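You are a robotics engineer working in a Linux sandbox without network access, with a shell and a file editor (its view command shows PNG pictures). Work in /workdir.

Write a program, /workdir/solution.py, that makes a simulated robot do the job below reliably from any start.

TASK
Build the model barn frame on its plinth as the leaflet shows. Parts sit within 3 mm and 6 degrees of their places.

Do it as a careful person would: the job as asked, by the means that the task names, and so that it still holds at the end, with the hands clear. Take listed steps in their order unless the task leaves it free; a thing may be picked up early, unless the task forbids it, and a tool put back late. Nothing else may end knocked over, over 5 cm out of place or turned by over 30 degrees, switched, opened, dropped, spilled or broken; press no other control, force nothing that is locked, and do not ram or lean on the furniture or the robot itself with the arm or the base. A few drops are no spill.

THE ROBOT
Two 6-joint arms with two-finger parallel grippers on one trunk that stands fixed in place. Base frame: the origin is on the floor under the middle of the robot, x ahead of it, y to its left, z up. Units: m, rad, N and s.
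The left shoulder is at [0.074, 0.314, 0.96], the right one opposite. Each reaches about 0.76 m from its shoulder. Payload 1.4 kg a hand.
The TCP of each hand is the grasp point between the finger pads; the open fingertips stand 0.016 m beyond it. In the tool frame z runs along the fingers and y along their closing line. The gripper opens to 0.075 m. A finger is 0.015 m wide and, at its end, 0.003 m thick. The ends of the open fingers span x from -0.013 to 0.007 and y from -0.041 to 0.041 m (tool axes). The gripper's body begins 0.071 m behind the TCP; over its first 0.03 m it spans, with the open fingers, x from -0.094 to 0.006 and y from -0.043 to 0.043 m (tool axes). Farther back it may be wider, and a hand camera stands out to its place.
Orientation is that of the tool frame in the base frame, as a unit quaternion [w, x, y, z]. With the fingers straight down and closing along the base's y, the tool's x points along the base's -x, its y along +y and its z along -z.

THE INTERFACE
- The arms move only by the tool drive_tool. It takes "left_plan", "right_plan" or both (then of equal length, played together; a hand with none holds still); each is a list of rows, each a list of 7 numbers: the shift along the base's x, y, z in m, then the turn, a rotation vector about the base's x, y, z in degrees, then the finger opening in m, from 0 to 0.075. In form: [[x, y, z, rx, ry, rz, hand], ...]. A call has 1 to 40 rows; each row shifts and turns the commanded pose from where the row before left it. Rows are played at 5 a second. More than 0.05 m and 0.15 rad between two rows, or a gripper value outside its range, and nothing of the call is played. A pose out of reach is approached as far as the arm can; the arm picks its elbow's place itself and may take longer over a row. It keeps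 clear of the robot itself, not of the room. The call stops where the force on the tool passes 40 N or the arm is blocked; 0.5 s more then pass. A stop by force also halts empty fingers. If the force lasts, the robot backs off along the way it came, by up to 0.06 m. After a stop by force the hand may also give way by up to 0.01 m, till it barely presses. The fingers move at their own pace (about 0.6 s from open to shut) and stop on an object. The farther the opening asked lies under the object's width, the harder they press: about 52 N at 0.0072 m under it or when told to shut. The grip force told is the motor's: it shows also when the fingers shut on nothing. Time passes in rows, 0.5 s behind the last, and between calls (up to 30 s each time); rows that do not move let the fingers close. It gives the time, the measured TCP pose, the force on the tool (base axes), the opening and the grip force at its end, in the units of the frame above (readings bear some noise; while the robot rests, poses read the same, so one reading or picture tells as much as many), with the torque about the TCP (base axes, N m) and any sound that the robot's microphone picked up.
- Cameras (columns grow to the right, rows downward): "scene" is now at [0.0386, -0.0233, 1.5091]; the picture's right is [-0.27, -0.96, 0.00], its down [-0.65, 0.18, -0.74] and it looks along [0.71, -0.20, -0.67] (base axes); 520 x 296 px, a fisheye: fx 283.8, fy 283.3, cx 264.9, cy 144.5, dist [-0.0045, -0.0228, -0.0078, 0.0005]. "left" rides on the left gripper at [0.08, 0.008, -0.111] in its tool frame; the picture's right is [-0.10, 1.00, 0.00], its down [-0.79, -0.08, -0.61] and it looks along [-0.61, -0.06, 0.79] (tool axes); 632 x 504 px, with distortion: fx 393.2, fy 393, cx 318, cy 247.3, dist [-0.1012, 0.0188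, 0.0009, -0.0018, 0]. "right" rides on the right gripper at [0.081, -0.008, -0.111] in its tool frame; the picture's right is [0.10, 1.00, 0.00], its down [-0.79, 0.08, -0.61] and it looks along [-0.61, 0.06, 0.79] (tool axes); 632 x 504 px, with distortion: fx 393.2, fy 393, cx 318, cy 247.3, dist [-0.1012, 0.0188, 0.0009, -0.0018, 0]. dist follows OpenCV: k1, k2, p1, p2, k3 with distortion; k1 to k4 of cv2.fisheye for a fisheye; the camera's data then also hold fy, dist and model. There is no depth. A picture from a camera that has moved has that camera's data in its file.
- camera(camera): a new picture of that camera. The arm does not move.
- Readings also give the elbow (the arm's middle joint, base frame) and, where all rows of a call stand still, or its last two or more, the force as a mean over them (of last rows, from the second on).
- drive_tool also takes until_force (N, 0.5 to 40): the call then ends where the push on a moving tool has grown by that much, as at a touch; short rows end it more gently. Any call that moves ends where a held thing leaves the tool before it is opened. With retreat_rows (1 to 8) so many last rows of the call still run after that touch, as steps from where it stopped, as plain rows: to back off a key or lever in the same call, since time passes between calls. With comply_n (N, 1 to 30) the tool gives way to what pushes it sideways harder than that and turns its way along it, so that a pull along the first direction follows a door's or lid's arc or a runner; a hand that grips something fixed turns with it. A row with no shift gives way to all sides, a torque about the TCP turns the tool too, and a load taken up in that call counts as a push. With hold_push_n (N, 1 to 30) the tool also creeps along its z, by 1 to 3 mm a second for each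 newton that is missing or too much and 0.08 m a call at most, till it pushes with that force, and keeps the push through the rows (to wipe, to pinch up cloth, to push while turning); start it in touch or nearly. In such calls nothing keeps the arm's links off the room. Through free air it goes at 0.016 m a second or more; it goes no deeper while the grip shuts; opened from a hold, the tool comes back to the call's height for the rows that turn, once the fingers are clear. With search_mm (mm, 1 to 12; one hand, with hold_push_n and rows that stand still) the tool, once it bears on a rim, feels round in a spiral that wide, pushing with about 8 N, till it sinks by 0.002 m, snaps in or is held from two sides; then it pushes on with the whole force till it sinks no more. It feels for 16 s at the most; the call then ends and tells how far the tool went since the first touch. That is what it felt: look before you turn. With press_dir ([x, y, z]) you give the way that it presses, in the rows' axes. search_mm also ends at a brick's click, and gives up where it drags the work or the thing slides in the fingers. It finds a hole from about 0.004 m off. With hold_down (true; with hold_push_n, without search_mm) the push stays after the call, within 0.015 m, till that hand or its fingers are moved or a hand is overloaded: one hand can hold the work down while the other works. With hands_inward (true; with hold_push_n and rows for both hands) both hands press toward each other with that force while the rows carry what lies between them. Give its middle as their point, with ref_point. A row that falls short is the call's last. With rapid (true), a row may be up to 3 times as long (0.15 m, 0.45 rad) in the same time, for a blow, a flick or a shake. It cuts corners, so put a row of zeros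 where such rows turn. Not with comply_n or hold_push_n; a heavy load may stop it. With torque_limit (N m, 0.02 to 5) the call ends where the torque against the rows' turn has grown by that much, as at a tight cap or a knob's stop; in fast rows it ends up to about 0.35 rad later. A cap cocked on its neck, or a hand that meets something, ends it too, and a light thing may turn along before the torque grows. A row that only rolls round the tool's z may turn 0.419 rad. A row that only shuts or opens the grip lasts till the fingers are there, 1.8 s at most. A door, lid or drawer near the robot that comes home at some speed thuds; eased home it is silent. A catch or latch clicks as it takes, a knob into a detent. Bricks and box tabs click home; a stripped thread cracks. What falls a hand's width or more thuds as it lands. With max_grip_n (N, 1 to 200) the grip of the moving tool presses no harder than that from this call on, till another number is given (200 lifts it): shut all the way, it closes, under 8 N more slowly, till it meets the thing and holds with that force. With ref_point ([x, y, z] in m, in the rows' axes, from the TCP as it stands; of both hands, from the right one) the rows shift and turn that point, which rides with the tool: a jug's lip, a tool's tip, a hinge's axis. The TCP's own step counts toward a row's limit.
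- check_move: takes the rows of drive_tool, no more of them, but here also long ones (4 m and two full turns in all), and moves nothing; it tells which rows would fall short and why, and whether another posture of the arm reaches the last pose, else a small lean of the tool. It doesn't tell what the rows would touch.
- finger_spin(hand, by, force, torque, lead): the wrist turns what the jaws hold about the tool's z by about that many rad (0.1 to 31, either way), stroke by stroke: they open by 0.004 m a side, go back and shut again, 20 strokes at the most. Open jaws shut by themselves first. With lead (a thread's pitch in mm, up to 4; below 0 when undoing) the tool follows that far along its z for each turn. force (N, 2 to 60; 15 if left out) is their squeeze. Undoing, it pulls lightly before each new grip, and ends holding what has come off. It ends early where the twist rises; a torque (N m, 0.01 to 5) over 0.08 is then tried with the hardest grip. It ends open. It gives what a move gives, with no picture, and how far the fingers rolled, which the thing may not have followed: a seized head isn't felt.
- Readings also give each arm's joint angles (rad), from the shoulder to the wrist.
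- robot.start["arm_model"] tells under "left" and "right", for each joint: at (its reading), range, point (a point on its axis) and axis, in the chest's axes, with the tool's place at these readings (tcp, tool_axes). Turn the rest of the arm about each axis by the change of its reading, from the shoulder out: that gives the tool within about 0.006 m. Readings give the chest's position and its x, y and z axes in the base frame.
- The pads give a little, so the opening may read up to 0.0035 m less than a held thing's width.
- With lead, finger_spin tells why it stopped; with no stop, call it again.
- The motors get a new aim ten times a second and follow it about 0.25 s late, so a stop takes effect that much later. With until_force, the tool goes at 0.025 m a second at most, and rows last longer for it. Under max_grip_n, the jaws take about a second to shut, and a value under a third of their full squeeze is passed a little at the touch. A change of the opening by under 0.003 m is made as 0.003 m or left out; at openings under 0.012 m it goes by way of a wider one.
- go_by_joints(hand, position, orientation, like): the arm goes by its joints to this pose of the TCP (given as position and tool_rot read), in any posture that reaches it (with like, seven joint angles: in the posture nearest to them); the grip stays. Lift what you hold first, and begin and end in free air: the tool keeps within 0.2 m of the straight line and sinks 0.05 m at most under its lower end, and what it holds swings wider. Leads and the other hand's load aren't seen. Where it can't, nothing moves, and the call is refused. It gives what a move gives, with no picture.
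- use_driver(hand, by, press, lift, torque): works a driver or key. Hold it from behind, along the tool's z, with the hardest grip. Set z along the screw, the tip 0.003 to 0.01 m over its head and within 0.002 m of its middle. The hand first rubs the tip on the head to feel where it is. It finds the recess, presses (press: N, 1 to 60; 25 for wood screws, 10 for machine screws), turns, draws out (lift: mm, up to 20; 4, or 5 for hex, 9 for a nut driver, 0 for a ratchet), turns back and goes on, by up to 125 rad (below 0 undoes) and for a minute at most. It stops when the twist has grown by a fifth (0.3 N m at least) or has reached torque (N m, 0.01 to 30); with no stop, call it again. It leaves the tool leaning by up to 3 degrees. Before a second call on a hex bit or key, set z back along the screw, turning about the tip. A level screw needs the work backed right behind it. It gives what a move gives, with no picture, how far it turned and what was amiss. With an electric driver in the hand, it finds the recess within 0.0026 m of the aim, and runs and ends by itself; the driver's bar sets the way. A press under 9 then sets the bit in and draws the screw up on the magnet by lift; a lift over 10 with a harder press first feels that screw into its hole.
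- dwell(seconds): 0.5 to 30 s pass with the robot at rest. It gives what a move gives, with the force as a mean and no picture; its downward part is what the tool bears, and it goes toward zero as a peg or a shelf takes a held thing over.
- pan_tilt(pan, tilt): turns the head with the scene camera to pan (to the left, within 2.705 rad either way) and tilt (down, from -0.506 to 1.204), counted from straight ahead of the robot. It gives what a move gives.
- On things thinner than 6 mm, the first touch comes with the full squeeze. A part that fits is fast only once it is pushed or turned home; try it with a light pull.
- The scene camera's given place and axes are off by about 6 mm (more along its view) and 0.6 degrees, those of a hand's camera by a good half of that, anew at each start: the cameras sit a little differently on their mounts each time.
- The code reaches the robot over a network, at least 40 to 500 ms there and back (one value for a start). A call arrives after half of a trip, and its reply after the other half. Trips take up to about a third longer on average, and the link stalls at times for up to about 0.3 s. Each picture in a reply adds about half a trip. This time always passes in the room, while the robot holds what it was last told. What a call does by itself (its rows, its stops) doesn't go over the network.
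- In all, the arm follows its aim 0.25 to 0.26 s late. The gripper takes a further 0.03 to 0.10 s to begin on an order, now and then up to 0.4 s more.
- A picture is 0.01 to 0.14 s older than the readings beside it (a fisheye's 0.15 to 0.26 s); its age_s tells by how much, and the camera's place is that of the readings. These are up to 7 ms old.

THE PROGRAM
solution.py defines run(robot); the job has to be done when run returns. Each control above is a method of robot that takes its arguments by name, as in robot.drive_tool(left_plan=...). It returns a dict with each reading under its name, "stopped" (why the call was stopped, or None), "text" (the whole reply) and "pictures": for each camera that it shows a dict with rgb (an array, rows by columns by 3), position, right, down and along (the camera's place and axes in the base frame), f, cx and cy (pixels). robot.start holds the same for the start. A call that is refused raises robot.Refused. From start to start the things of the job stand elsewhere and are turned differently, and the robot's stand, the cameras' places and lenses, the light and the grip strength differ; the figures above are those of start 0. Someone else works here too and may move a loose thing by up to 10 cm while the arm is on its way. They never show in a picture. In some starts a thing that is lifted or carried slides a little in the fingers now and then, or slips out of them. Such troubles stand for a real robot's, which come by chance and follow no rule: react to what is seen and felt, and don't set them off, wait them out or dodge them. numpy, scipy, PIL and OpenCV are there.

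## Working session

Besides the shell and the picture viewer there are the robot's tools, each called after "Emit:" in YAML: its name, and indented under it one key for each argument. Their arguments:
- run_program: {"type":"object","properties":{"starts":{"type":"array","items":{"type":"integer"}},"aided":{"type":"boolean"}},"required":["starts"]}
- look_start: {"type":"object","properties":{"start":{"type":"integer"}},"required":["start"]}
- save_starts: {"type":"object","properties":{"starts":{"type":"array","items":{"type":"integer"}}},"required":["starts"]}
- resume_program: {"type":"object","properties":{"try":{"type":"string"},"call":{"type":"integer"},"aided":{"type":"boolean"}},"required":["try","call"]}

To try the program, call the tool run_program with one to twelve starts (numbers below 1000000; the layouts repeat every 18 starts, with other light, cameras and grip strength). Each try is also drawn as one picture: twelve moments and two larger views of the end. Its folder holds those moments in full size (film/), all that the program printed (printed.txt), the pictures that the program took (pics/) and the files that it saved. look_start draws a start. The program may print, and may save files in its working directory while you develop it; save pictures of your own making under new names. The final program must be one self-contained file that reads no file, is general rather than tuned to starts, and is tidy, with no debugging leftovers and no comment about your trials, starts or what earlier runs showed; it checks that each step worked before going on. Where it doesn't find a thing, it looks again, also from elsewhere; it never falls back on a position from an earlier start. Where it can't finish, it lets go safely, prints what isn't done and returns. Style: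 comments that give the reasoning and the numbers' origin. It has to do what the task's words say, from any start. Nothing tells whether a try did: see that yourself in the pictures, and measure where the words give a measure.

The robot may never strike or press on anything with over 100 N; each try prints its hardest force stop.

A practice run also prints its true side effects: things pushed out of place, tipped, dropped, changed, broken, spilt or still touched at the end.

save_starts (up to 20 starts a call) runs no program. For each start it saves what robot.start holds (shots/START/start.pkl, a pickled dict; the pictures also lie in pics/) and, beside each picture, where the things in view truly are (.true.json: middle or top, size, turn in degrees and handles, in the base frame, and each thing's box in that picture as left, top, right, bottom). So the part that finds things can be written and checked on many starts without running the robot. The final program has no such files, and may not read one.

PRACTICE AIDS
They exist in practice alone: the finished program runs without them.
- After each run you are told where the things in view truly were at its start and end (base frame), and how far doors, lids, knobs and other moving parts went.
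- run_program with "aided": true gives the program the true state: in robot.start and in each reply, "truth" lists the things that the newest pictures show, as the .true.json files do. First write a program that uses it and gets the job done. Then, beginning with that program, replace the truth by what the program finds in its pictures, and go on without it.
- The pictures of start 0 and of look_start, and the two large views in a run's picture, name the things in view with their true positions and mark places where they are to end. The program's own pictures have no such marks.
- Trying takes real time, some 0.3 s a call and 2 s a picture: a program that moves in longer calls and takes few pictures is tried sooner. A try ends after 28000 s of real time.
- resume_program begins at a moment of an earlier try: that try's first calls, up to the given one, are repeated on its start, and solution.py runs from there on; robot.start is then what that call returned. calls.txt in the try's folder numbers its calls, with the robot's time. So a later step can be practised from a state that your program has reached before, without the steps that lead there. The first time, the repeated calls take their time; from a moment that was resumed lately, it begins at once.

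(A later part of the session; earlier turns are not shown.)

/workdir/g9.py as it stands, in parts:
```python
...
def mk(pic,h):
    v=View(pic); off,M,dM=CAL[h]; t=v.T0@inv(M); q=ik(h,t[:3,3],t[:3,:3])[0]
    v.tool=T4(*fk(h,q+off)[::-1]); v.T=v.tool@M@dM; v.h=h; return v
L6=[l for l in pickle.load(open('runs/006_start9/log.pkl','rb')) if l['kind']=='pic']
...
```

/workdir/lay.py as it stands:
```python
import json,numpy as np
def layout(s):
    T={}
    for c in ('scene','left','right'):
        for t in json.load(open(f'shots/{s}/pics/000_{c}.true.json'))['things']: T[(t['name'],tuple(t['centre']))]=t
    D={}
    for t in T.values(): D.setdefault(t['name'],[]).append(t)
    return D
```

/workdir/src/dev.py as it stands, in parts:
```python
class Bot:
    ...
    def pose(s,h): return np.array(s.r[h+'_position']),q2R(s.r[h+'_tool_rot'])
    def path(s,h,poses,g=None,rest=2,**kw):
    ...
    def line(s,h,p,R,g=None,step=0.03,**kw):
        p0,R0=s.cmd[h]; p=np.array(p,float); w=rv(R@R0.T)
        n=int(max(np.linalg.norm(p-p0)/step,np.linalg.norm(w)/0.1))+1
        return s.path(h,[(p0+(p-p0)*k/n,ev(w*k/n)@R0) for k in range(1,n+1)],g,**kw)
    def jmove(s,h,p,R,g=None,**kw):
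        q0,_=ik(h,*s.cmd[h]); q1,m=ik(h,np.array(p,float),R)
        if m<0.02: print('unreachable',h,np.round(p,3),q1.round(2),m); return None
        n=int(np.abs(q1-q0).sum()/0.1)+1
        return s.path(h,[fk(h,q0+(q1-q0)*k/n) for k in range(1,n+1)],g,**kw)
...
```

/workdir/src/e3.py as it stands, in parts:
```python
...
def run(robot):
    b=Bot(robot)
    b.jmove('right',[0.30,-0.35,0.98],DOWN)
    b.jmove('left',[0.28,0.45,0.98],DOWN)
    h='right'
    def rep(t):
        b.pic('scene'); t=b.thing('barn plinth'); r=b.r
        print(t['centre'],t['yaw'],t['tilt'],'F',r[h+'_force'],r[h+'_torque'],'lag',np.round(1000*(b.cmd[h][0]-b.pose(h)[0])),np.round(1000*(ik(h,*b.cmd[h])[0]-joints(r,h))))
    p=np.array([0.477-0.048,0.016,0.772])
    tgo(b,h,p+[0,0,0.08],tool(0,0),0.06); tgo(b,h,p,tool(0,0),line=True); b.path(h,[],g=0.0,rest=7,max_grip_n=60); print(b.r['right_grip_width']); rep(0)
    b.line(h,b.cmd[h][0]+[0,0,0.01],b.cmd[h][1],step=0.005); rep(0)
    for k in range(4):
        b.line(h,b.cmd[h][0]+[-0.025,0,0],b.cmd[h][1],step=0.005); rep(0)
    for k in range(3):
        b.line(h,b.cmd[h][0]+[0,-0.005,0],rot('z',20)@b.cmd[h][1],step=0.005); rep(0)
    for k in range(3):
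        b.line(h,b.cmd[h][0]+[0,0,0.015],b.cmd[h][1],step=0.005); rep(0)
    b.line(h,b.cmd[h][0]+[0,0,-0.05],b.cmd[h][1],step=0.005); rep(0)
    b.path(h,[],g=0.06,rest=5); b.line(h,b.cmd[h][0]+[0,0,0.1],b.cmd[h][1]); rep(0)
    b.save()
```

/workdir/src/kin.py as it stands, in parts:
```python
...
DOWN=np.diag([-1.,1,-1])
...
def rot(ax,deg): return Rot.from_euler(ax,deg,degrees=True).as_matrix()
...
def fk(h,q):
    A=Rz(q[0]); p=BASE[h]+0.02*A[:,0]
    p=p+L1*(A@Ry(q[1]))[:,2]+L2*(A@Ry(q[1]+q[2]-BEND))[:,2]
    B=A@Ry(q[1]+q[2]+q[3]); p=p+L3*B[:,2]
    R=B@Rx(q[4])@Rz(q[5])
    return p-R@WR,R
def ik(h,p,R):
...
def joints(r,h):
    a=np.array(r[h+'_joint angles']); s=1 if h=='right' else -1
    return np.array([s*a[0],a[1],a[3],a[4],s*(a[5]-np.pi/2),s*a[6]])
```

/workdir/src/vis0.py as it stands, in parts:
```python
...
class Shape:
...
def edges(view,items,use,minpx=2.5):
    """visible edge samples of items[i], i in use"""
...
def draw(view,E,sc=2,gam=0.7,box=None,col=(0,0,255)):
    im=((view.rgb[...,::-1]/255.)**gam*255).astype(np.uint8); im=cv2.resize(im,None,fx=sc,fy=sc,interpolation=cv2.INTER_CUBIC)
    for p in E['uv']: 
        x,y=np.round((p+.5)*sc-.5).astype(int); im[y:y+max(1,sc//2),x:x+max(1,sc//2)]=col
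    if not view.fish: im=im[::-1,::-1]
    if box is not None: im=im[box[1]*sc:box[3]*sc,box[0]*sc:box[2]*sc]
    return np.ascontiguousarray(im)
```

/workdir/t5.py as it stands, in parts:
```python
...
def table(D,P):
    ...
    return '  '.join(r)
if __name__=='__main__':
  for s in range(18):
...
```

```bash
cd /workdir; cat > t6.py <<'E'
exec(open('t5.py').read().split("def table")[0])
def minp(h,B,gz,yaws,need=0.15,up=0.03):
    for p in range(0,61,5):
        for y in yaws:
            T=B@T4(rot('z',y)@rot('y',-p)@DOWN,[0,0,gz])
            if min(ik(h,T[:3,3]+[0,0,u],T[:3,:3])[1] for u in (0,up))>need: return p
    return 99
def row(P):
    return [max(minp('left',P@T4(p=[x,y,.014]),.08,range(0,360,90),up=.05) for x in(-.096,.096) for y in(-.048,.048)),
     max(minp('right',P@T4(p=[0,y,.11]),.01,(0,180),up=.04) for y in(-.048,.048)),
     max(minp('left',P@T4(rot('z',90),[x,0,.12]),.066,(90,270)) for x in(-.096,0,.096)),
     max(minp('right',P@T4(p=[0,y,.154]),.018,(0,180),up=.04) for y in(-.038,.038)),
     minp('right',P@T4(p=[0,0,.18]),.024,(0,180)),minp('right',P@T4(p=[0,0,.193]),.038,range(0,360,90))]
for yaw in (0,30,60,75,90,105,120,150):
    print('yaw',yaw)
    for x in (.34,.38,.42,.46,.50):
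        print('  x',x,' | '.join(' '.join('%2d'%v for v in row(T4(rot('z',yaw),[x,y,.74]))) for y in (-.05,0,.05,.1,.15)))
for s in range(18):
    D=layout(s); t=min(D['roof truss'],key=lambda t:t['centre'][0]); p=max(D['wall plate'],key=lambda t:t['centre'][1]); b=D['barn plinth'][0]
    print(s,'plinth',b['centre'][:2],b['yaw'],'rack near x %.3f edge y %.3f'%(t['centre'][0]-.14,t['centre'][1]-.09),t['yaw'],'tray near x %.3f edge y %.3f'%(p['centre'][0]-.13,p['centre'][1]+.019),p['yaw'],'gap %.3f'%(t['centre'][1]-.09-p['centre'][1]-.019))
E
python t6.py
```

```text
yaw 0
  x 0.34 30  0 30  5  5 10 | 20  0 20 10 10 15 | 10 15 15 20 20 20 |  0 30 10 35 30 30 |  0 55  5 60 45 35
  x 0.38 40  0 35 10 10 15 | 30 10 30 15 15 20 | 20 20 20 30 20 25 | 10 40 15 45 35 35 |  0 60 10 60 50 45
  x 0.42 45  5 45 15 15 20 | 35 20 35 25 20 25 | 25 30 30 35 30 35 | 20 45 20 50 40 45 |  0 99 20 99 55 50
  x 0.46 55 15 50 20 20 25 | 45 25 45 30 25 30 | 35 40 35 40 35 40 | 30 50 30 55 50 50 | 25 99 25 99 60 60
  x 0.5 99 25 60 30 25 30 | 55 35 50 40 35 40 | 45 45 45 50 45 50 | 35 60 40 60 55 60 | 30 99 35 99 99 99
yaw 30
  x 0.34 20  0 99  5  5 10 |  0  0 15 10 10 15 |  0 10 10 15 15 20 |  0 20  5 25 25 25 |  0 30  0 35 35 35
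  x 0.38 25  0 99  5 10 15 | 20  5 99 10 15 15 | 15 15 15 20 20 25 |  5 25 10 30 30 30 |  0 35 10 40 35 40
  x 0.42 35  5 99 10 15 15 | 30 10 99 15 15 20 | 20 20 25 25 25 30 | 15 30 15 35 35 35 | 10 40 15 45 40 45
  x 0.46 45 10 99 15 20 20 | 35 20 99 25 25 30 | 30 25 35 30 30 35 | 30 35 30 40 40 40 | 25 45 25 50 45 50
  x 0.5 55 20 99 25 25 30 | 45 25 60 30 30 35 | 45 35 50 35 35 40 | 40 40 40 45 45 50 | 35 50 35 55 55 55
yaw 60
  x 0.34 25  0 25  5  5 10 | 10  0 15 10 10 15 |  0  5  0 10 15 20 |  0 15  0 20 20 25 |  0 25  0 30 30 35
  x 0.38 30  0 99 10 10 15 | 20  5 99 10 15 15 |  0 15 15 20 20 25 |  0 20  0 25 25 30 |  0 30  0 35 35 40
  x 0.42 35  5 99 15 15 20 | 25 15 99 20 20 20 | 15 20 99 25 25 30 |  0 30 15 30 35 35 |  0 35  0 40 40 45
  x 0.46 40 15 99 20 20 25 | 30 20 99 25 25 30 | 20 30 99 35 30 35 | 15 35 99 40 40 40 |  0 45 99 45 45 50
  x 0.5 45 25 99 30 25 30 | 35 30 99 35 35 35 | 30 35 99 40 40 40 | 25 45 99 45 45 50 | 25 50 99 55 55 55
yaw 75
  x 0.34 30  0 30  5  5 10 | 15  0 15 10 10 15 |  5 10 10 15 15 20 |  0 20  5 25 20 25 |  0 25  0 30 30 35
  x 0.38 35  0 35 10 10 15 | 25  5 25 15 15 20 | 15 15 15 20 20 25 |  0 25 10 30 30 30 |  0 35  0 40 35 40
  x 0.42 40 10 45 15 15 20 | 30 15 35 20 20 25 | 20 25 25 30 25 30 |  0 35 15 35 35 40 |  0 40  0 45 40 45
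  x 0.46 45 20 60 25 20 25 | 35 25 99 30 25 30 | 30 35 99 40 35 40 | 20 40 99 45 40 45 |  0 50 99 50 50 50
  x 0.5 55 30 99 35 30 35 | 45 40 99 40 35 40 | 35 45 99 50 45 45 | 30 50 99 55 50 55 | 20 60 99 60 55 60
yaw 90
  x 0.34 30  0 30  5  5 10 | 20  0 20 10 10 15 | 10 10 10 15 15 20 |  0 20  5 25 25 30 |  0 35  0 35 35 35
  x 0.38 40  0 35 10 10 15 | 30 10 25 15 15 20 | 15 20 15 25 20 25 |  5 30 10 35 30 35 |  0 40  5 45 40 45
  x 0.42 50 10 45 20 15 20 | 35 20 35 25 20 25 | 25 30 25 35 30 35 | 15 40 15 45 40 45 |  5 50 10 55 45 50
  x 0.46 60 25 55 35 25 25 | 45 35 45 40 30 30 | 35 45 35 50 40 40 | 25 50 30 55 50 50 | 20 60 20 99 55 60
  x 0.5 99 45 99 50 40 30 | 55 50 55 55 45 40 | 40 60 50 60 50 50 | 35 99 40 99 60 60 | 25 99 99 99 99 99
yaw 105
  x 0.34 30  0 30  0  5 10 | 20  0 20 15 10 15 | 10 15 15 20 20 20 |  0 30 10 35 25 30 |  0 40  5 45 40 40
  x 0.38 35  0 35 15 15 15 | 25 10 30 25 20 20 | 20 25 20 35 25 25 | 10 40 15 45 35 35 |  0 55 10 55 50 45
  x 0.42 45  0 45 30 25 15 | 35 30 35 40 30 20 | 30 45 30 50 40 30 | 20 55 20 60 50 40 | 10 99 15 99 60 50
  x 0.46 50 45 50 99 45 20 | 45 60 45 99 45 30 | 40 99 35 99 55 35 | 30 99 30 99 99 45 | 25 99 25 99 99 55
  x 0.5 99 99 60 99 99 30 | 55 99 50 99 99 35 | 50 99 45 99 99 45 | 40 99 40 99 99 50 | 35 99 35 99 99 60
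yaw 120
  x 0.34 25  0 30  0  0 10 | 20  0 25 20 15 15 |  0 20 15 35 25 20 |  0 45 10 50 35 25 |  0 60  5 99 50 35
  x 0.38 35  0 35 99 99 15 | 25 15 30 99 99 15 | 20 50 20 99 45 25 | 10 99 15 99 55 30 |  0 99 10 99 99 40
  x 0.42 40 99 45 99 99 15 | 35 99 35 99 99 20 | 25 99 30 99 99 30 | 20 99 20 99 99 35 | 15 99 15 99 99 45
  x 0.46 50 99 50 99 99 20 | 40 99 45 99 99 30 | 35 99 35 99 99 35 | 30 99 30 99 99 40 | 25 99 25 99 99 50
  x 0.5 55 99 55 99 99 30 | 50 99 50 99 99 35 | 45 99 45 99 99 40 | 40 99 40 99 99 50 | 35 99 35 99 99 55
yaw 150
  x 0.34 30  0 30  0  0 10 | 20  0 25 30 20 15 |  0 99 15 99 99 20 |  0 99 10 99 99 25 |  0 99  5 99 99 35
  x 0.38 35  0 35 15 15 15 | 25  0 30 40 30 15 | 15 99 20 99 99 25 |  0 99 15 99 99 30 |  0 99 10 99 99 40
  x 0.42 40  0 45 25 20 20 | 30 35 35 45 35 20 | 25 99 30 99 99 30 | 15 99 25 99 99 35 |  0 99 20 99 99 45
  x 0.46 45 30 50 35 30 25 | 40 55 40 60 45 30 | 30 99 35 99 99 35 | 25 99 30 99 99 40 | 20 99 25 99 99 50
  x 0.5 55 45 55 50 40 30 | 45 99 50 99 55 35 | 40 99 45 99 99 40 | 35 99 40 99 99 50 | 30 99 35 99 99 55
0 plinth [0.561, 0.108] -97.0 rack near x 0.405 edge y 0.274 -90.0 tray near x 0.417 edge y -0.050 -4.0 gap 0.324
1 plinth [0.419, 0.022] -99.0 rack near x 0.250 edge y 0.170 -90.0 tray near x 0.272 edge y -0.149 3.0 gap 0.319
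2 plinth [0.612, 0.113] -84.0 rack near x 0.416 edge y 0.275 -91.0 tray near x 0.400 edge y -0.047 -3.0 gap 0.322
3 plinth [0.559, 0.012] -76.0 rack near x 0.406 edge y 0.176 -93.0 tray near x 0.410 edge y -0.145 0.0 gap 0.321
4 plinth [0.481, 0.158] -86.0 rack near x 0.307 edge y 0.324 -90.0 tray near x 0.316 edge y 0.004 5.0 gap 0.320
5 plinth [0.508, 0.025] 147.0 rack near x 0.350 edge y 0.170 -90.0 tray near x 0.360 edge y -0.145 0.0 gap 0.315
6 plinth [0.573, -0.042] -92.0 rack near x 0.400 edge y 0.120 -90.0 tray near x 0.410 edge y -0.195 0.0 gap 0.315
7 plinth [0.61, 0.012] -89.0 rack near x 0.404 edge y 0.167 -94.0 tray near x 0.417 edge y -0.148 1.0 gap 0.315
8 plinth [0.474, 0.108] -81.0 rack near x 0.304 edge y 0.272 -85.0 tray near x 0.280 edge y -0.049 4.0 gap 0.321
9 plinth [0.477, 0.015] -91.0 rack near x 0.303 edge y 0.164 -90.0 tray near x 0.310 edge y -0.145 0.0 gap 0.309
10 plinth [0.592, 0.012] -105.0 rack near x 0.400 edge y 0.170 -90.0 tray near x 0.410 edge y -0.145 0.0 gap 0.315
11 plinth [0.487, 0.061] -83.0 rack near x 0.300 edge y 0.220 -90.0 tray near x 0.310 edge y -0.095 0.0 gap 0.315
12 plinth [0.515, 0.014] -94.0 rack near x 0.359 edge y 0.178 -87.0 tray near x 0.354 edge y -0.147 -3.0 gap 0.325
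13 plinth [0.471, 0.072] -91.0 rack near x 0.314 edge y 0.213 -91.0 tray near x 0.310 edge y -0.095 0.0 gap 0.308
14 plinth [0.471, 0.12] -84.0 rack near x 0.300 edge y 0.270 -90.0 tray near x 0.310 edge y -0.045 0.0 gap 0.315
15 plinth [0.508, 0.06] 172.0 rack near x 0.357 edge y 0.212 -94.0 tray near x 0.348 edge y -0.096 5.0 gap 0.308
16 plinth [0.494, 0.166] -98.0 rack near x 0.300 edge y 0.320 -90.0 tray near x 0.292 edge y 0.008 -2.0 gap 0.312
17 plinth [0.453, 0.13] 27.0 rack near x 0.304 edge y 0.280 -88.0 tray near x 0.334 edge y -0.043 -6.0 gap 0.323
```

```bash
cd /workdir
cat > src/e4.py <<'E'
def run(robot):
    b=Bot(robot); h='right'; rng=np.random.default_rng(0); out=[]
    b.jmove('left',[0.28,0.45,0.98],DOWN)
    p=np.array([0.40,-0.05,0.93]); R=rot('z',75)@rot('y',-25)@DOWN
    b.jmove(h,p,R); q0=ik(h,p,R)[0]
    def go(qs,tag,rest=0):
        b.path(h,[fk(h,q0+q) for q in qs],rest=rest); out.append((tag,qs[-1],ik(h,*b.pose(h))[0]-q0,joints(b.r,h)-q0,b.r['time_s'],b.r[h+'_force']))
    one=np.ones(6)
    for k in list(range(0,25))+list(range(25,-25,-1))+list(range(-25,1)): go([one*k*0.002],'stair')
    for n in (2,5,12):
        for rep in range(6):
            t=rng.normal(size=6)*0.004
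            go([t-one*0.06],'back',1); go([t-one*0.06*(1-k/n) for k in range(1,n+1)],'ramp%d'%n,0); go([t],'wait',3)
    for amp,n,per in ((0.04,12,2),(0.04,24,2),(0.04,24,4),(0.04,36,4)):
        for rep in range(6):
            t=rng.normal(size=6)*0.01
            go([t+one*np.array([.4,1,.6,.6,.8,.7])*amp*(1-k/n)*np.cos(2*np.pi*k/per) for k in range(0,n+1)],'dith%d_%d'%(n,per),1)
    pickle.dump(out,open('out.pkl','wb'))
E
cat src/kin.py src/dev.py src/e4.py > solution.py
```

```text
(no output)
```

Emit:
run_program:
  starts: [9]
  aided: true

```text
start 9: the program crashed; ended at 90 s after 104 calls; force stops 0; side effects: none; picture: runs/008_start9/film.png
truly, at the start (base frame, m): barn plinth middle [0.477, 0.015, 0.755], turned -91.0 degrees; barn post middle [0.331, 0.309, 0.805], turned -90.0 degrees; barn post middle [0.331, 0.254, 0.805], turned -90.0 degrees; barn post middle [0.331, 0.199, 0.805], turned -90.0 degrees; barn post middle [0.379, 0.309, 0.805], turned -90.0 degrees; barn post middle [0.379, 0.254, 0.805], turned -90.0 degrees; barn post middle [0.379, 0.199, 0.805], turned -90.0 degrees; wall plate middle [0.44, -0.164, 0.762], turned 0.0 degrees; wall plate middle [0.44, -0.208, 0.762], turned 0.0 degrees; roof truss middle [0.443, 0.254, 0.782], turned -90.0 degrees; roof truss middle [0.498, 0.254, 0.782], turned -90.0 degrees; roof truss middle [0.553, 0.254, 0.782], turned -90.0 degrees; roof purlin middle [0.44, -0.25, 0.765], turned 0.0 degrees; roof purlin middle [0.44, -0.29, 0.765], turned 0.0 degrees; ridge beam middle [0.44, -0.331, 0.768], turned 0.0 degrees; roof lantern middle [0.431, -0.382, 0.772], turned 124.0 degrees
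truly, at the end (base frame, m): barn plinth middle [0.477, 0.015, 0.755], turned -91.0 degrees; barn post middle [0.331, 0.309, 0.805], turned -90.0 degrees; barn post middle [0.331, 0.254, 0.805], turned -90.0 degrees; barn post middle [0.331, 0.199, 0.805], turned -90.0 degrees; barn post middle [0.379, 0.309, 0.805], turned -90.0 degrees; barn post middle [0.379, 0.254, 0.805], turned -90.0 degrees; barn post middle [0.379, 0.199, 0.805], turned -90.0 degrees; wall plate middle [0.44, -0.164, 0.762], turned 0.0 degrees; wall plate middle [0.44, -0.208, 0.762], turned 0.0 degrees; roof truss middle [0.443, 0.254, 0.782], turned -90.0 degrees; roof truss middle [0.498, 0.254, 0.782], turned -90.0 degrees; roof truss middle [0.553, 0.254, 0.782], turned -90.0 degrees; roof purlin middle [0.44, -0.25, 0.765], turned 0.0 degrees; roof purlin middle [0.44, -0.29, 0.765], turned 0.0 degrees; ridge beam middle [0.44, -0.331, 0.768], turned 0.0 degrees; roof lantern middle [0.431, -0.382, 0.772], turned 124.0 degrees
Traceback (most recent call last):
  File "solution.py", line 84, in run
    go([t-one*0.06],'back',1); go([t-one*0.06*(1-k/n) for k in range(1,n+1)],'ramp%d'%n,0); go([t],'wait',3)
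    ~~^^^^^^^^^^^^^^^^^^^^^^^
  File "solution.py", line 78, in go
    b.path(h,[fk(h,q0+q) for q in qs],rest=rest); out.append((tag,qs[-1],ik(h,*b.pose(h))[0]-q0,joints(b.r,h)-q0,b.r['time_s'],b.r[h+'_force']))
    ~~~~~~^^^^^^^^^^^^^^^^^^^^^^^^^^^^^^^^^^^^^^
  File "solution.py", line 46, in path
    s.r=r=s.robot.drive_tool(**{h+'_plan':rows[i:i+40]},**kw)
          ~~~~~~~~~~~~~~~~~~^^^^^^^^^^^^^^^^^^^^^^^^^^^^^^^^^
Refused: row 1 steps farther than a row can; nothing moved
```

```bash
cd /workdir; sed -i "s/go(\[t-one\*0.06\],'back',1)/go([t-one*0.02,t-one*0.04,t-one*0.06],'back',1)/; s/for n in (2,5,12)/for n in (3,6,14)/; s/((0.04,12,2),(0.04,24,2),(0.04,24,4),(0.04,36,4))/((0.025,12,2),(0.025,24,2),(0.035,24,4),(0.035,36,4))/" src/e4.py
sed -i "s/        b.path(h,\[fk(h,q0+q) for q in qs\],rest=rest);/        b.path(h,[fk(h,q0+q) for q in qs],rest=rest,rapid=tag[0]=='d');/" src/e4.py; cat src/kin.py src/dev.py src/e4.py > solution.py
```

```text
(no output)
```

Emit:
run_program:
  starts: [9]
  aided: true

```text
start 9: the program ran to its end; ended at 320 s after 181 calls; force stops 0; side effects: none; picture: runs/009_start9/film.png
truly, at the start (base frame, m): barn plinth middle [0.477, 0.015, 0.755], turned -91.0 degrees; barn post middle [0.331, 0.309, 0.805], turned -90.0 degrees; barn post middle [0.331, 0.254, 0.805], turned -90.0 degrees; barn post middle [0.331, 0.199, 0.805], turned -90.0 degrees; barn post middle [0.379, 0.309, 0.805], turned -90.0 degrees; barn post middle [0.379, 0.254, 0.805], turned -90.0 degrees; barn post middle [0.379, 0.199, 0.805], turned -90.0 degrees; wall plate middle [0.44, -0.164, 0.762], turned 0.0 degrees; wall plate middle [0.44, -0.208, 0.762], turned 0.0 degrees; roof truss middle [0.443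, 0.254, 0.782], turned -90.0 degrees; roof truss middle [0.498, 0.254, 0.782], turned -90.0 degrees; roof truss middle [0.553, 0.254, 0.782], turned -90.0 degrees; roof purlin middle [0.44, -0.25, 0.765], turned 0.0 degrees; roof purlin middle [0.44, -0.29, 0.765], turned 0.0 degrees; ridge beam middle [0.44, -0.331, 0.768], turned 0.0 degrees; roof lantern middle [0.431, -0.382, 0.772], turned 124.0 degrees
truly, at the end (base frame, m): barn plinth middle [0.477, 0.015, 0.755], turned -91.0 degrees; barn post middle [0.331, 0.309, 0.805], turned -90.0 degrees; barn post middle [0.331, 0.254, 0.805], turned -90.0 degrees; barn post middle [0.331, 0.199, 0.805], turned -90.0 degrees; barn post middle [0.379, 0.309, 0.805], turned -90.0 degrees; barn post middle [0.379, 0.254, 0.805], turned -90.0 degrees; barn post middle [0.379, 0.199, 0.805], turned -90.0 degrees; wall plate middle [0.44, -0.164, 0.762], turned 0.0 degrees; wall plate middle [0.44, -0.208, 0.762], turned 0.0 degrees; roof truss middle [0.443, 0.254, 0.782], turned -90.0 degrees; roof truss middle [0.498, 0.254, 0.782], turned -90.0 degrees; roof truss middle [0.553, 0.254, 0.782], turned -90.0 degrees; roof purlin middle [0.44, -0.25, 0.765], turned 0.0 degrees; roof purlin middle [0.44, -0.29, 0.765], turned 0.0 degrees; ridge beam middle [0.44, -0.331, 0.768], turned 0.0 degrees; roof lantern middle [0.431, -0.382, 0.772], turned 124.0 degrees
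```

```bash
cd /workdir; python -c "import matplotlib; print(matplotlib.__version__)"; cat > plot.py <<'E'
import cv2,numpy as np
COL=[(255,0,0),(0,0,255),(0,160,0),(0,160,200),(200,0,200),(0,0,0),(160,160,0)]
def panel(series,w=600,h=260,title='',dots=True):
    im=np.full((h,w,3),255,np.uint8); X=np.concatenate([s[0] for s in series]); Y=np.concatenate([s[1] for s in series])
    x0,x1,y0,y1=X.min(),X.max()+1e-9,Y.min(),Y.max()+1e-9
    f=lambda x,y:(int(40+(x-x0)/(x1-x0)*(w-50)),int(h-18-(y-y0)/(y1-y0)*(h-36)))
    for lo,hi,ax in ((x0,x1,0),(y0,y1,1)):
        st=10**np.floor(np.log10((hi-lo)/2.5)); st*=2 if (hi-lo)/st>12 else 1
        for t in np.arange(np.ceil(lo/st)*st,hi,st):
            a,b=(f(t,y0),f(t,y1)) if ax==0 else (f(x0,t),f(x1,t)); cv2.line(im,a,b,(225,225,225) if abs(t)>st/2 else (150,150,150))
            cv2.putText(im,'%g'%round(t,6),(a[0]-8,h-4) if ax==0 else (2,a[1]+4),0,0.35,(0,0,0))
    for (x,y),c in zip(series,COL*5):
        P=[f(a,b) for a,b in zip(x,y)]
        if dots!='only': cv2.polylines(im,[np.array(P)],False,c)
        if dots:
            for p in P: cv2.circle(im,p,2,c,-1)
    cv2.putText(im,title,(44,12),0,0.45,(0,0,0)); return im
def grid(ims,cols,f='tmp/a.png'):
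    while len(ims)%cols: ims.append(ims[0]*0)
    cv2.imwrite(f,np.vstack([np.hstack(ims[i:i+cols]) for i in range(0,len(ims),cols)]))
E
python - <<'E'
import pickle,numpy as np
from plot import *
np.set_printoptions(suppress=True,linewidth=160,precision=1)
o=pickle.load(open('runs/009_start9/out.pkl','rb'))
S=[x for x in o if x[0]=='stair']; c=np.array([x[1] for x in S])*1e3; a=np.array([x[2] for x in S])*1e3; j=np.array([x[3] for x in S])*1e3
grid([panel([(c[:,i],a[:,i]),(c[:,i],j[:,i])],500,400,'j%d'%(i+1)) for i in range(6)],3)
for t in dict.fromkeys(x[0] for x in o):
    if t=='stair': continue
    e=np.array([x[1]-x[3] for x in o if x[0]==t])*1e3; print(t,e.mean(0),e.std(0))
    if t[0]=='r': print(np.array([o[i+1][3]-x[3] for i,x in enumerate(o) if x[0]==t]).mean(0)*1e3)
print(np.array([x[2]-x[3] for x in o]).mean(0)*1e3,np.array([x[2]-x[3] for x in o]).std(0)*1e3)
E
```

```text
back [ -5.9 -24.2 -10.7 -14.3 -16.4  -9.7] [2.5 4.  7.  4.6 2.7 1.8]
ramp3 [ 2.9 15.1 15.7 11.2 14.9 12.4] [2.4 2.9 4.7 3.8 2.4 2.5]
[0.3 0.3 2.5 2.3 4.8 3. ]
wait [ 5.4 16.5 12.2  9.1 10.6 10.2] [2.6 2.8 3.8 2.6 2.1 3. ]
ramp6 [ 6.9 18.6 11.5 12.3 12.9 11. ] [1.7 3.  4.7 1.5 1.7 1.4]
[0.2 1.3 0.2 2.7 2.  1.7]
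ramp14 [ 7.8 18.7 12.9 10.5 13.  13.2] [1.  0.9 2.5 1.6 0.9 1.2]
[0.8 1.2 0.7 1.8 2.3 1.2]
dith12_2 [-0.   2.   0.3 -0.9 -0.7  2.7] [4.3 5.  2.2 3.1 6.  2.6]
dith24_2 [ 0.2 -5.8  2.2 -3.3 -3.1 -0.7] [2.8 3.5 4.2 3.5 4.1 3.1]
dith24_4 [-0.9 -4.2  0.7 -2.6 -2.9 -1.5] [0.7 4.7 4.9 2.9 0.7 1. ]
dith36_4 [-1.  -4.5  2.7 -2.2 -3.4 -1.9] [1.  2.5 2.2 1.8 1.4 1.2]
[-0.1  0.3 -0.4  0.2 -0.2 -0.2] [0.7 1.1 1.5 1.6 1.1 1.1]Traceback (most recent call last):
  File "<string>", line 1, in <module>
    import matplotlib; print(matplotlib.__version__)
    ^^^^^^^^^^^^^^^^^
ModuleNotFoundError: No module named 'matplotlib'
```

View /workdir/tmp/a.png

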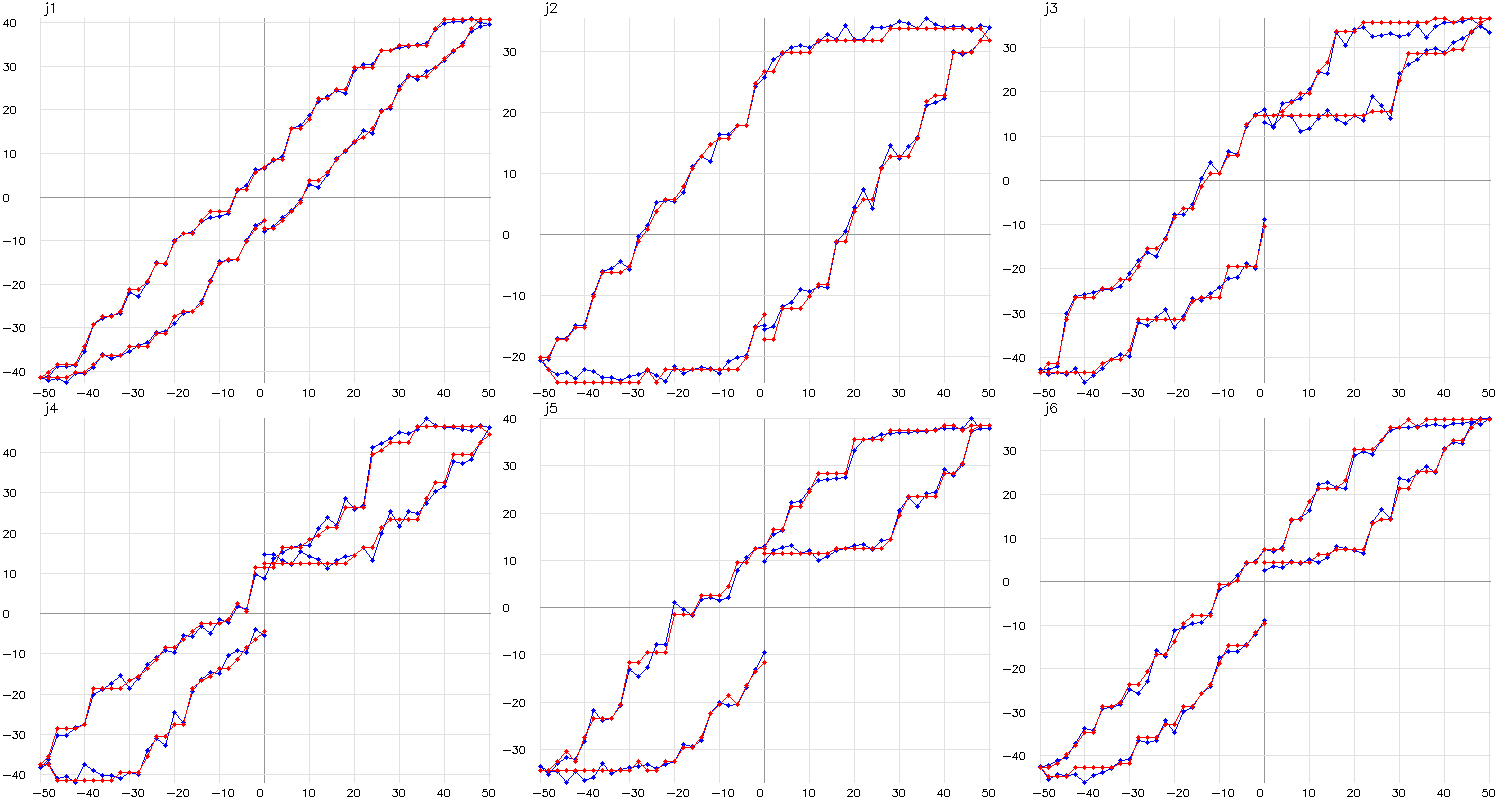

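```bash
cd /workdir
cat > t7.py <<'E'
exec(open('g9.py').read())
ims=[]
for i in (1,7):
    l=L6[i]; print(l['r']['right_grip_width'])
    im=((l['pic']['rgb'][::-1,::-1,::-1][:330]/255.)**0.55*255).astype(np.uint8); im=cv2.resize(im,None,fx=3,fy=3,interpolation=cv2.INTER_CUBIC)
    for x in range(0,632,20):
        for y in range(0,330,20): cv2.drawMarker(im,(x*3+1,y*3+1),(0,0,255),0,5)
        cv2.putText(im,str(x),(x*3-12,985),0,0.45,(0,255,255))
    for y in range(0,330,20): cv2.putText(im,str(y),(3,y*3+4),0,0.45,(0,255,255))
    ims.append(im)
cv2.imwrite('tmp/a.png',np.vstack(ims))
E
python t7.py
```

```text
0.0749
0.0139
```

View /workdir/tmp/a.png

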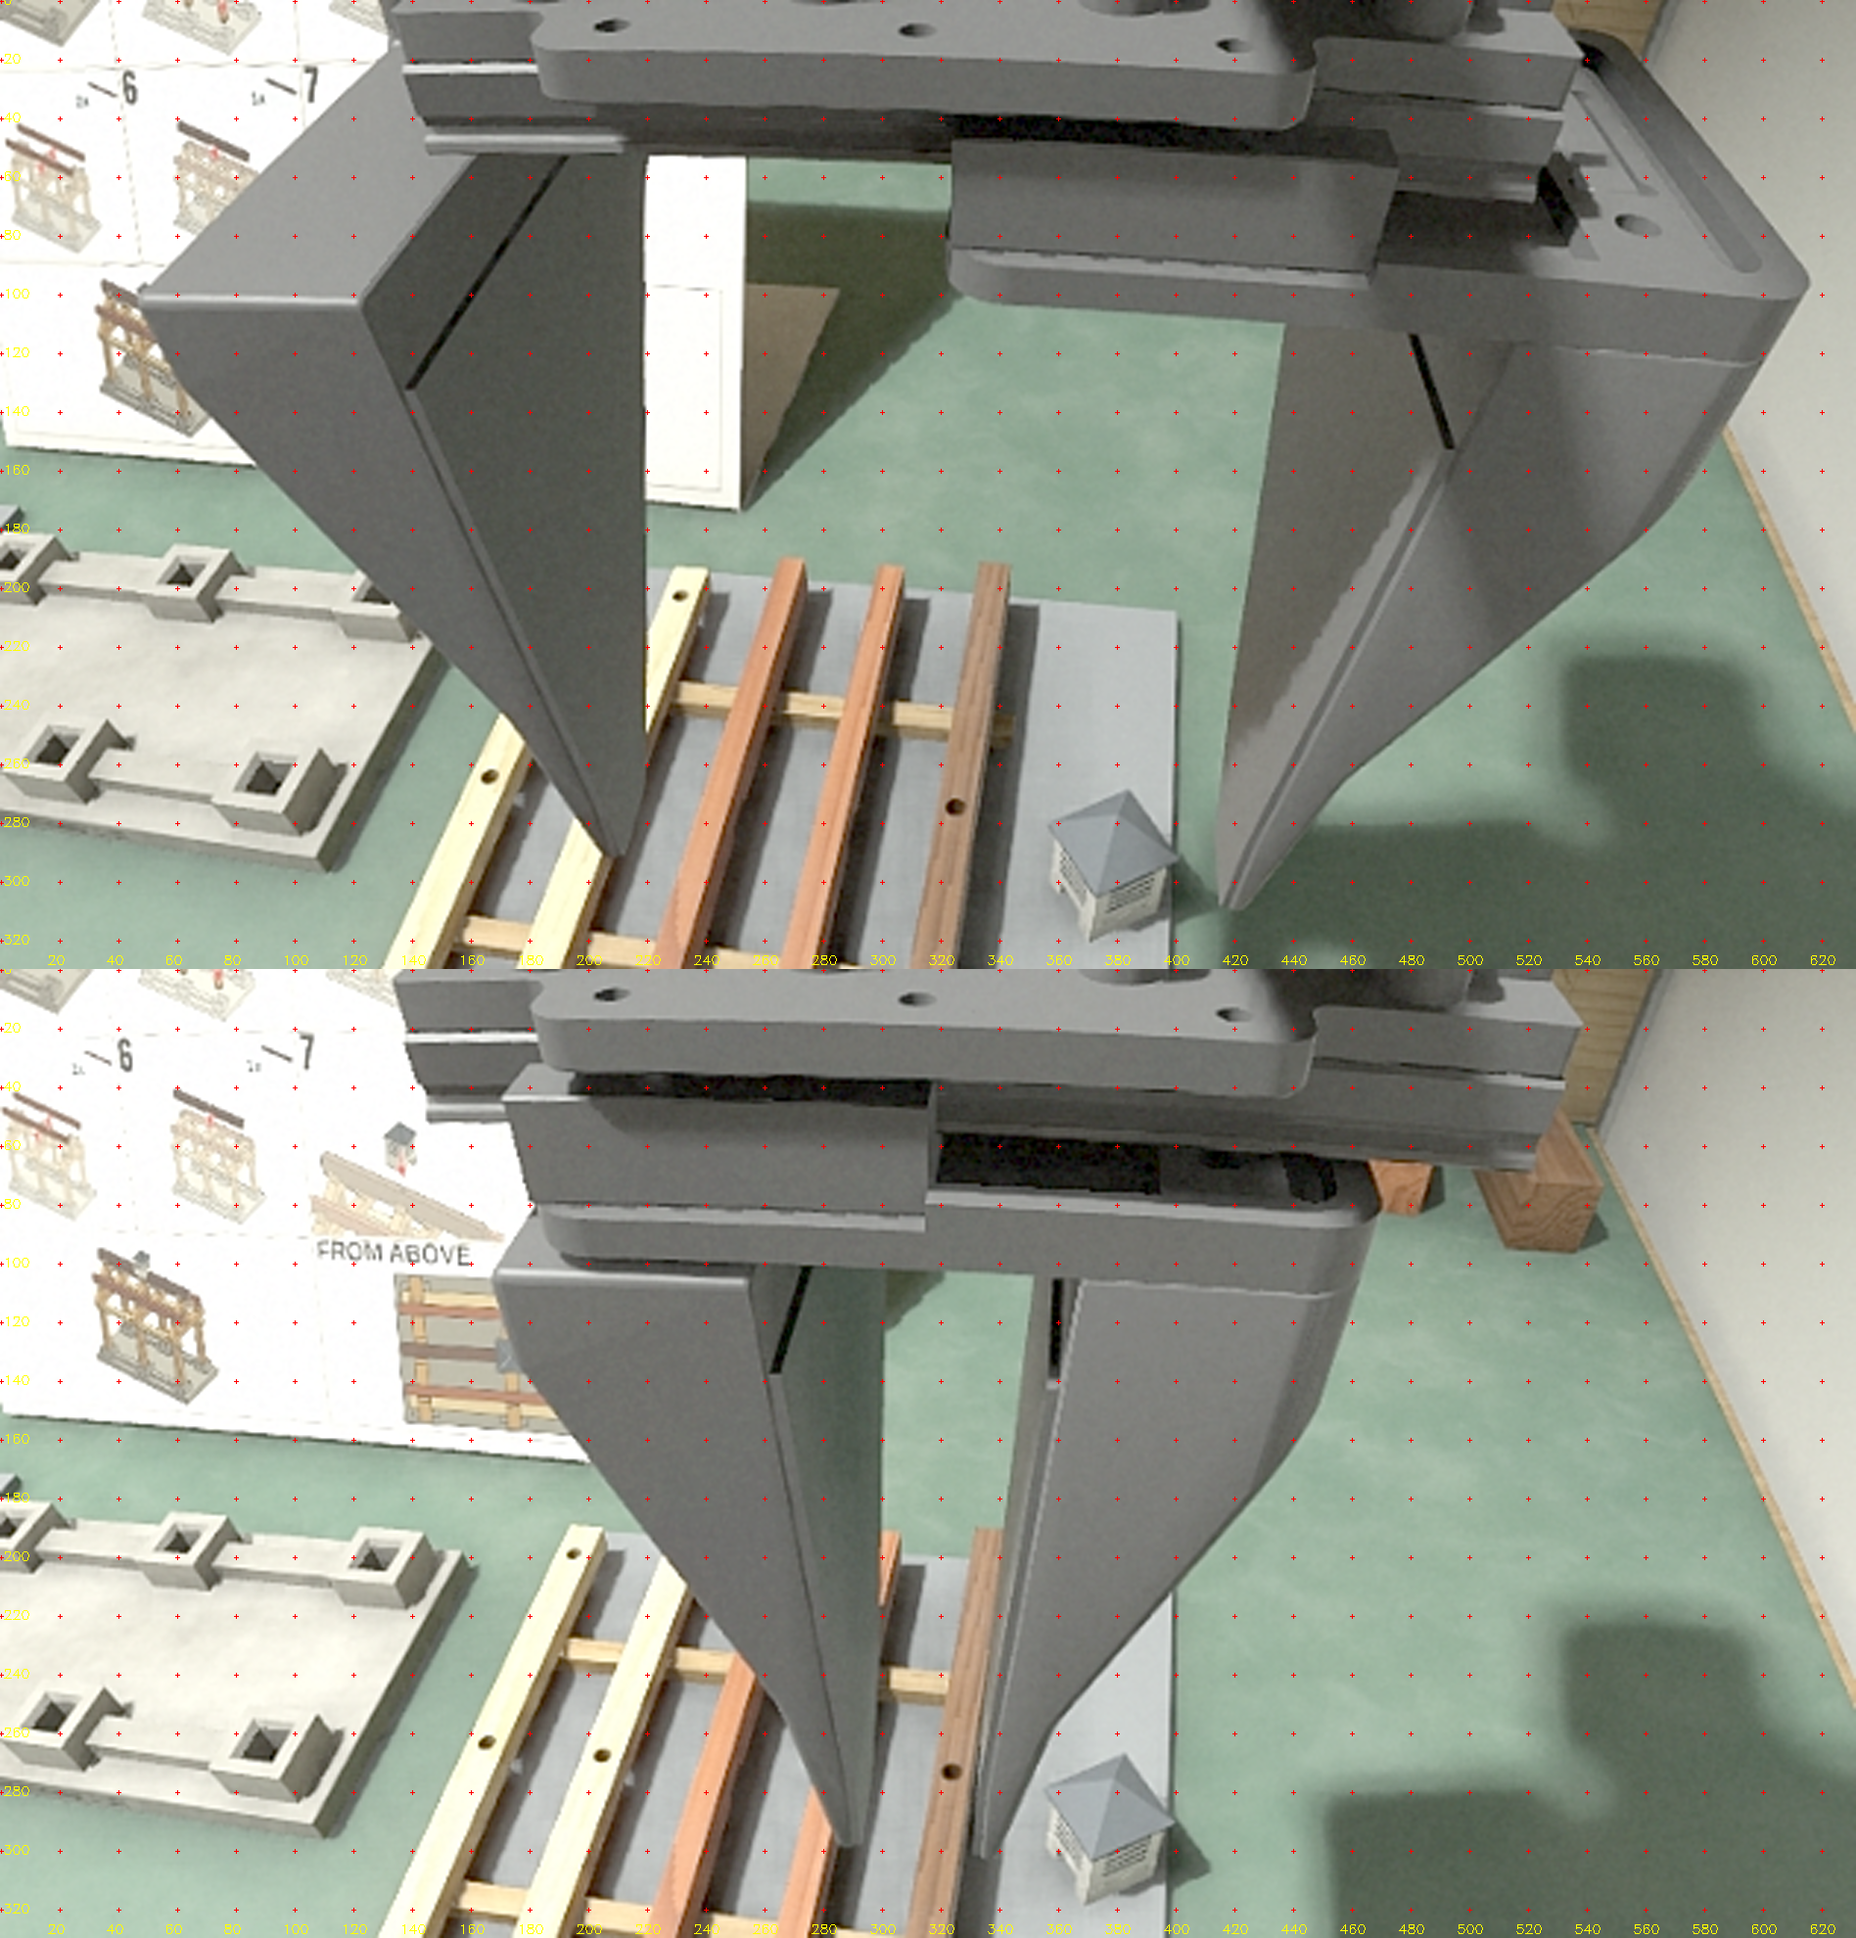

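```bash
cd /workdir; cat > t7.py <<'E'
exec(open('g9.py').read())
v=mk(L6[1]['pic'],'right'); M=inv(v.tool)@v.T; print(M.round(4))
def tri(a,b,s):
    A=np.zeros((3,3));B=np.zeros(3)
    for uv,w in ((a,.0749),(b,.0139)):
        d=M[:3,:3]@v.ray([631-uv[0],503-uv[1]])[0]; d/=np.linalg.norm(d); o=M[:3,3]-[0,s*w/2,0]; Q=np.eye(3)-np.outer(d,d); A+=Q;B+=Q@o
    return (np.linalg.solve(A,B)*1000*[1,s,1]).round(1)
for n,a,b in [('tip fo',(208,291),(285,298)),('tip fi',(212,291),(290,299)),('tip bi',(219,270),(295,280)),('padtop',(139,132),(263,137)),('base fi',(123,102),(254,106)),('base fo',(47,101),(167,103)),('kink',(58,125),(178,133)),('kink low',(170,237),(262,243)),('back',(219,105),(300,111)),('back',(219,200),(298,207))]: print('A',n,tri(a,b,1))
for n,a,b in [('tip fi',(418,309),(334,302)),('tip fo',(422,309),(337,302)),('tip bi',(413,295),(331,288)),('padtop',(493,152),(358,142)),('kink low',(456,268),(358,257)),('kink',(560,180),(435,168)),('base',(598,123),(461,108)),('corner',(615,96),(470,85)),('plate',(322,96),(184,90)),('blk',(324,47),(171,43)),('blk2',(474,56),(316,48)),('back',(436,115),(351,108)),('back',(426,200),(342,193))]: print('B',n,tri(a,b,-1))
for uv in ((145,51),(520,68),(537,20),(132,5)):
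    d=M[:3,:3]@v.ray([631-uv[0],503-uv[1]])[0]
    print([(M[:3,3]+d*(x-M[0,3])/d[0]).round(4)*1000 for x in (-.035,-.025)])
E
python t7.py
```

```text
[[ 0.0995 -0.7845 -0.6121  0.0805]
 [ 0.995   0.0777  0.0623 -0.0084]
 [-0.0013 -0.6153  0.7883 -0.1065]
 [ 0.      0.      0.      1.    ]]
A tip fo [ 2.2  3.5 22.1]
A tip fi [ 3.1  1.3 20.7]
A tip bi [-5.2  0.3 19. ]
A padtop [  5.2   3.9 -52.6]
A base fi [  5.1   5.1 -60.5]
A base fo [  4.8  25.1 -60.4]
A kink [  8.4  22.5 -55.6]
A kink low [  3.2   8.7 -11.2]
A back [-47.5   2.4 -27.6]
A back [-23.5   0.8  -2. ]
B tip fi [ 5.4  1.4 16.8]
B tip fo [ 6.2  2.5 15.3]
B tip bi [-0.4 -0.1 16.7]
B padtop [  5.3   4.1 -52.7]
B kink low [ 5.1  7.7 -9.6]
B kink [  4.5  23.  -46.1]
B base [  2.   25.5 -60.7]
B corner [  2.1  25.8 -66.7]
B plate [  3.3 -34.9 -62.6]
B blk [  4.4 -34.7 -73.5]
B blk2 [  2.9  -5.8 -72.7]
B back [-47.8   2.2 -29. ]
B back [-25.8   1.3  -7.7]
[array([-35. ,  55.6, -54. ]), array([-25. ,  50.1, -58.6])]
[array([-35. , -57.2, -54.1]), array([-25. , -52.9, -58.6])]
[array([-35. , -56.8, -67.6]), array([-25. , -52.6, -70.9])]
[array([-35. ,  55.4, -67.5]), array([-25. ,  49.8, -70.9])]
```

```bash
cd /workdir; cat > t8.py <<'E'
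exec(open('g9.py').read())
F=dict(zt=16.5,xf=5.2,xb0=-4.,t0=2.7,sl=5.6,zk=-10.,xb1=-29.,t1=8.,xb2=-66.,zk2=-46.,t2=23.,t3=25.3,zb=-60.5,xb3=-85.,pz=-60.5,py=-35.,pz2=-67.,ry=53.,rz=-58.6,rx=-25.,by=-5.8,xf2=5.,y0=0.)
def finger(g):
    inn=lambda z:g['y0']+(g['zt']-z)*g['sl']/100
    def sec(z,xb,t,xf): return [[x,y,z] for x,y in ((xf,inn(z)),(xb,inn(z)),(xf,t),(xb,min(t,inn(z)+2.5+(g['zt']-z)*.15)))]
    a=sec(g['zt'],g['xb0'],g['t0'],g['xf']);b=sec(g['zk'],g['xb1'],g['t1'],g['xf']);c=sec(g['zk2'],g['xb2'],g['t2'],g['xf2']);d=sec(g['zb'],g['xb3'],g['t3'],g['xf2'])
    return [np.array(a+b),np.array(b+c),np.array(c+d)]
def hand(g,w,h):
    S=[(P+[0,w*500,0])*[1,s,1] for P in finger(g) for s in (1,-1)]
    S+=[(box(-20,g['xf2'],g['py'],g['t3'],g['pz2'],g['pz'])+[0,w*500,0])*[1,-1,1],(box(-20,g['xf2'],g['py'],g['by'],-75,g['pz2'])+[0,w*500,0])*[1,-1,1],box(-75,-20,-g['ry'],g['ry'],-80,g['rz']) if 0 else box(g['rx'],-15,-g['ry'],g['ry'],-80,g['rz'])]
    return [(P*[1,1 if h=='right' else -1,1],GRIP) for P in S]
if __name__=='__main__':
    ims=[]
    for i in (0,1,6,7):
        l=L6[i]; h=l['h']; v=mk(l['pic'],h); E=edges(v,[(Shape(hand(F,l['r'][h+'_grip_width'],h)),inv(v.T)@v.tool)],[0],1.5)
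        ims.append(draw(v,E,2,0.55,(0,0,632,330))[:,:])
    cv2.imwrite('tmp/a.png',cv2.resize(np.vstack([np.hstack(ims[:2]),np.hstack(ims[2:])]),None,fx=.78,fy=.78,interpolation=cv2.INTER_AREA))
E
python t8.py
```

```text
(no output)
```

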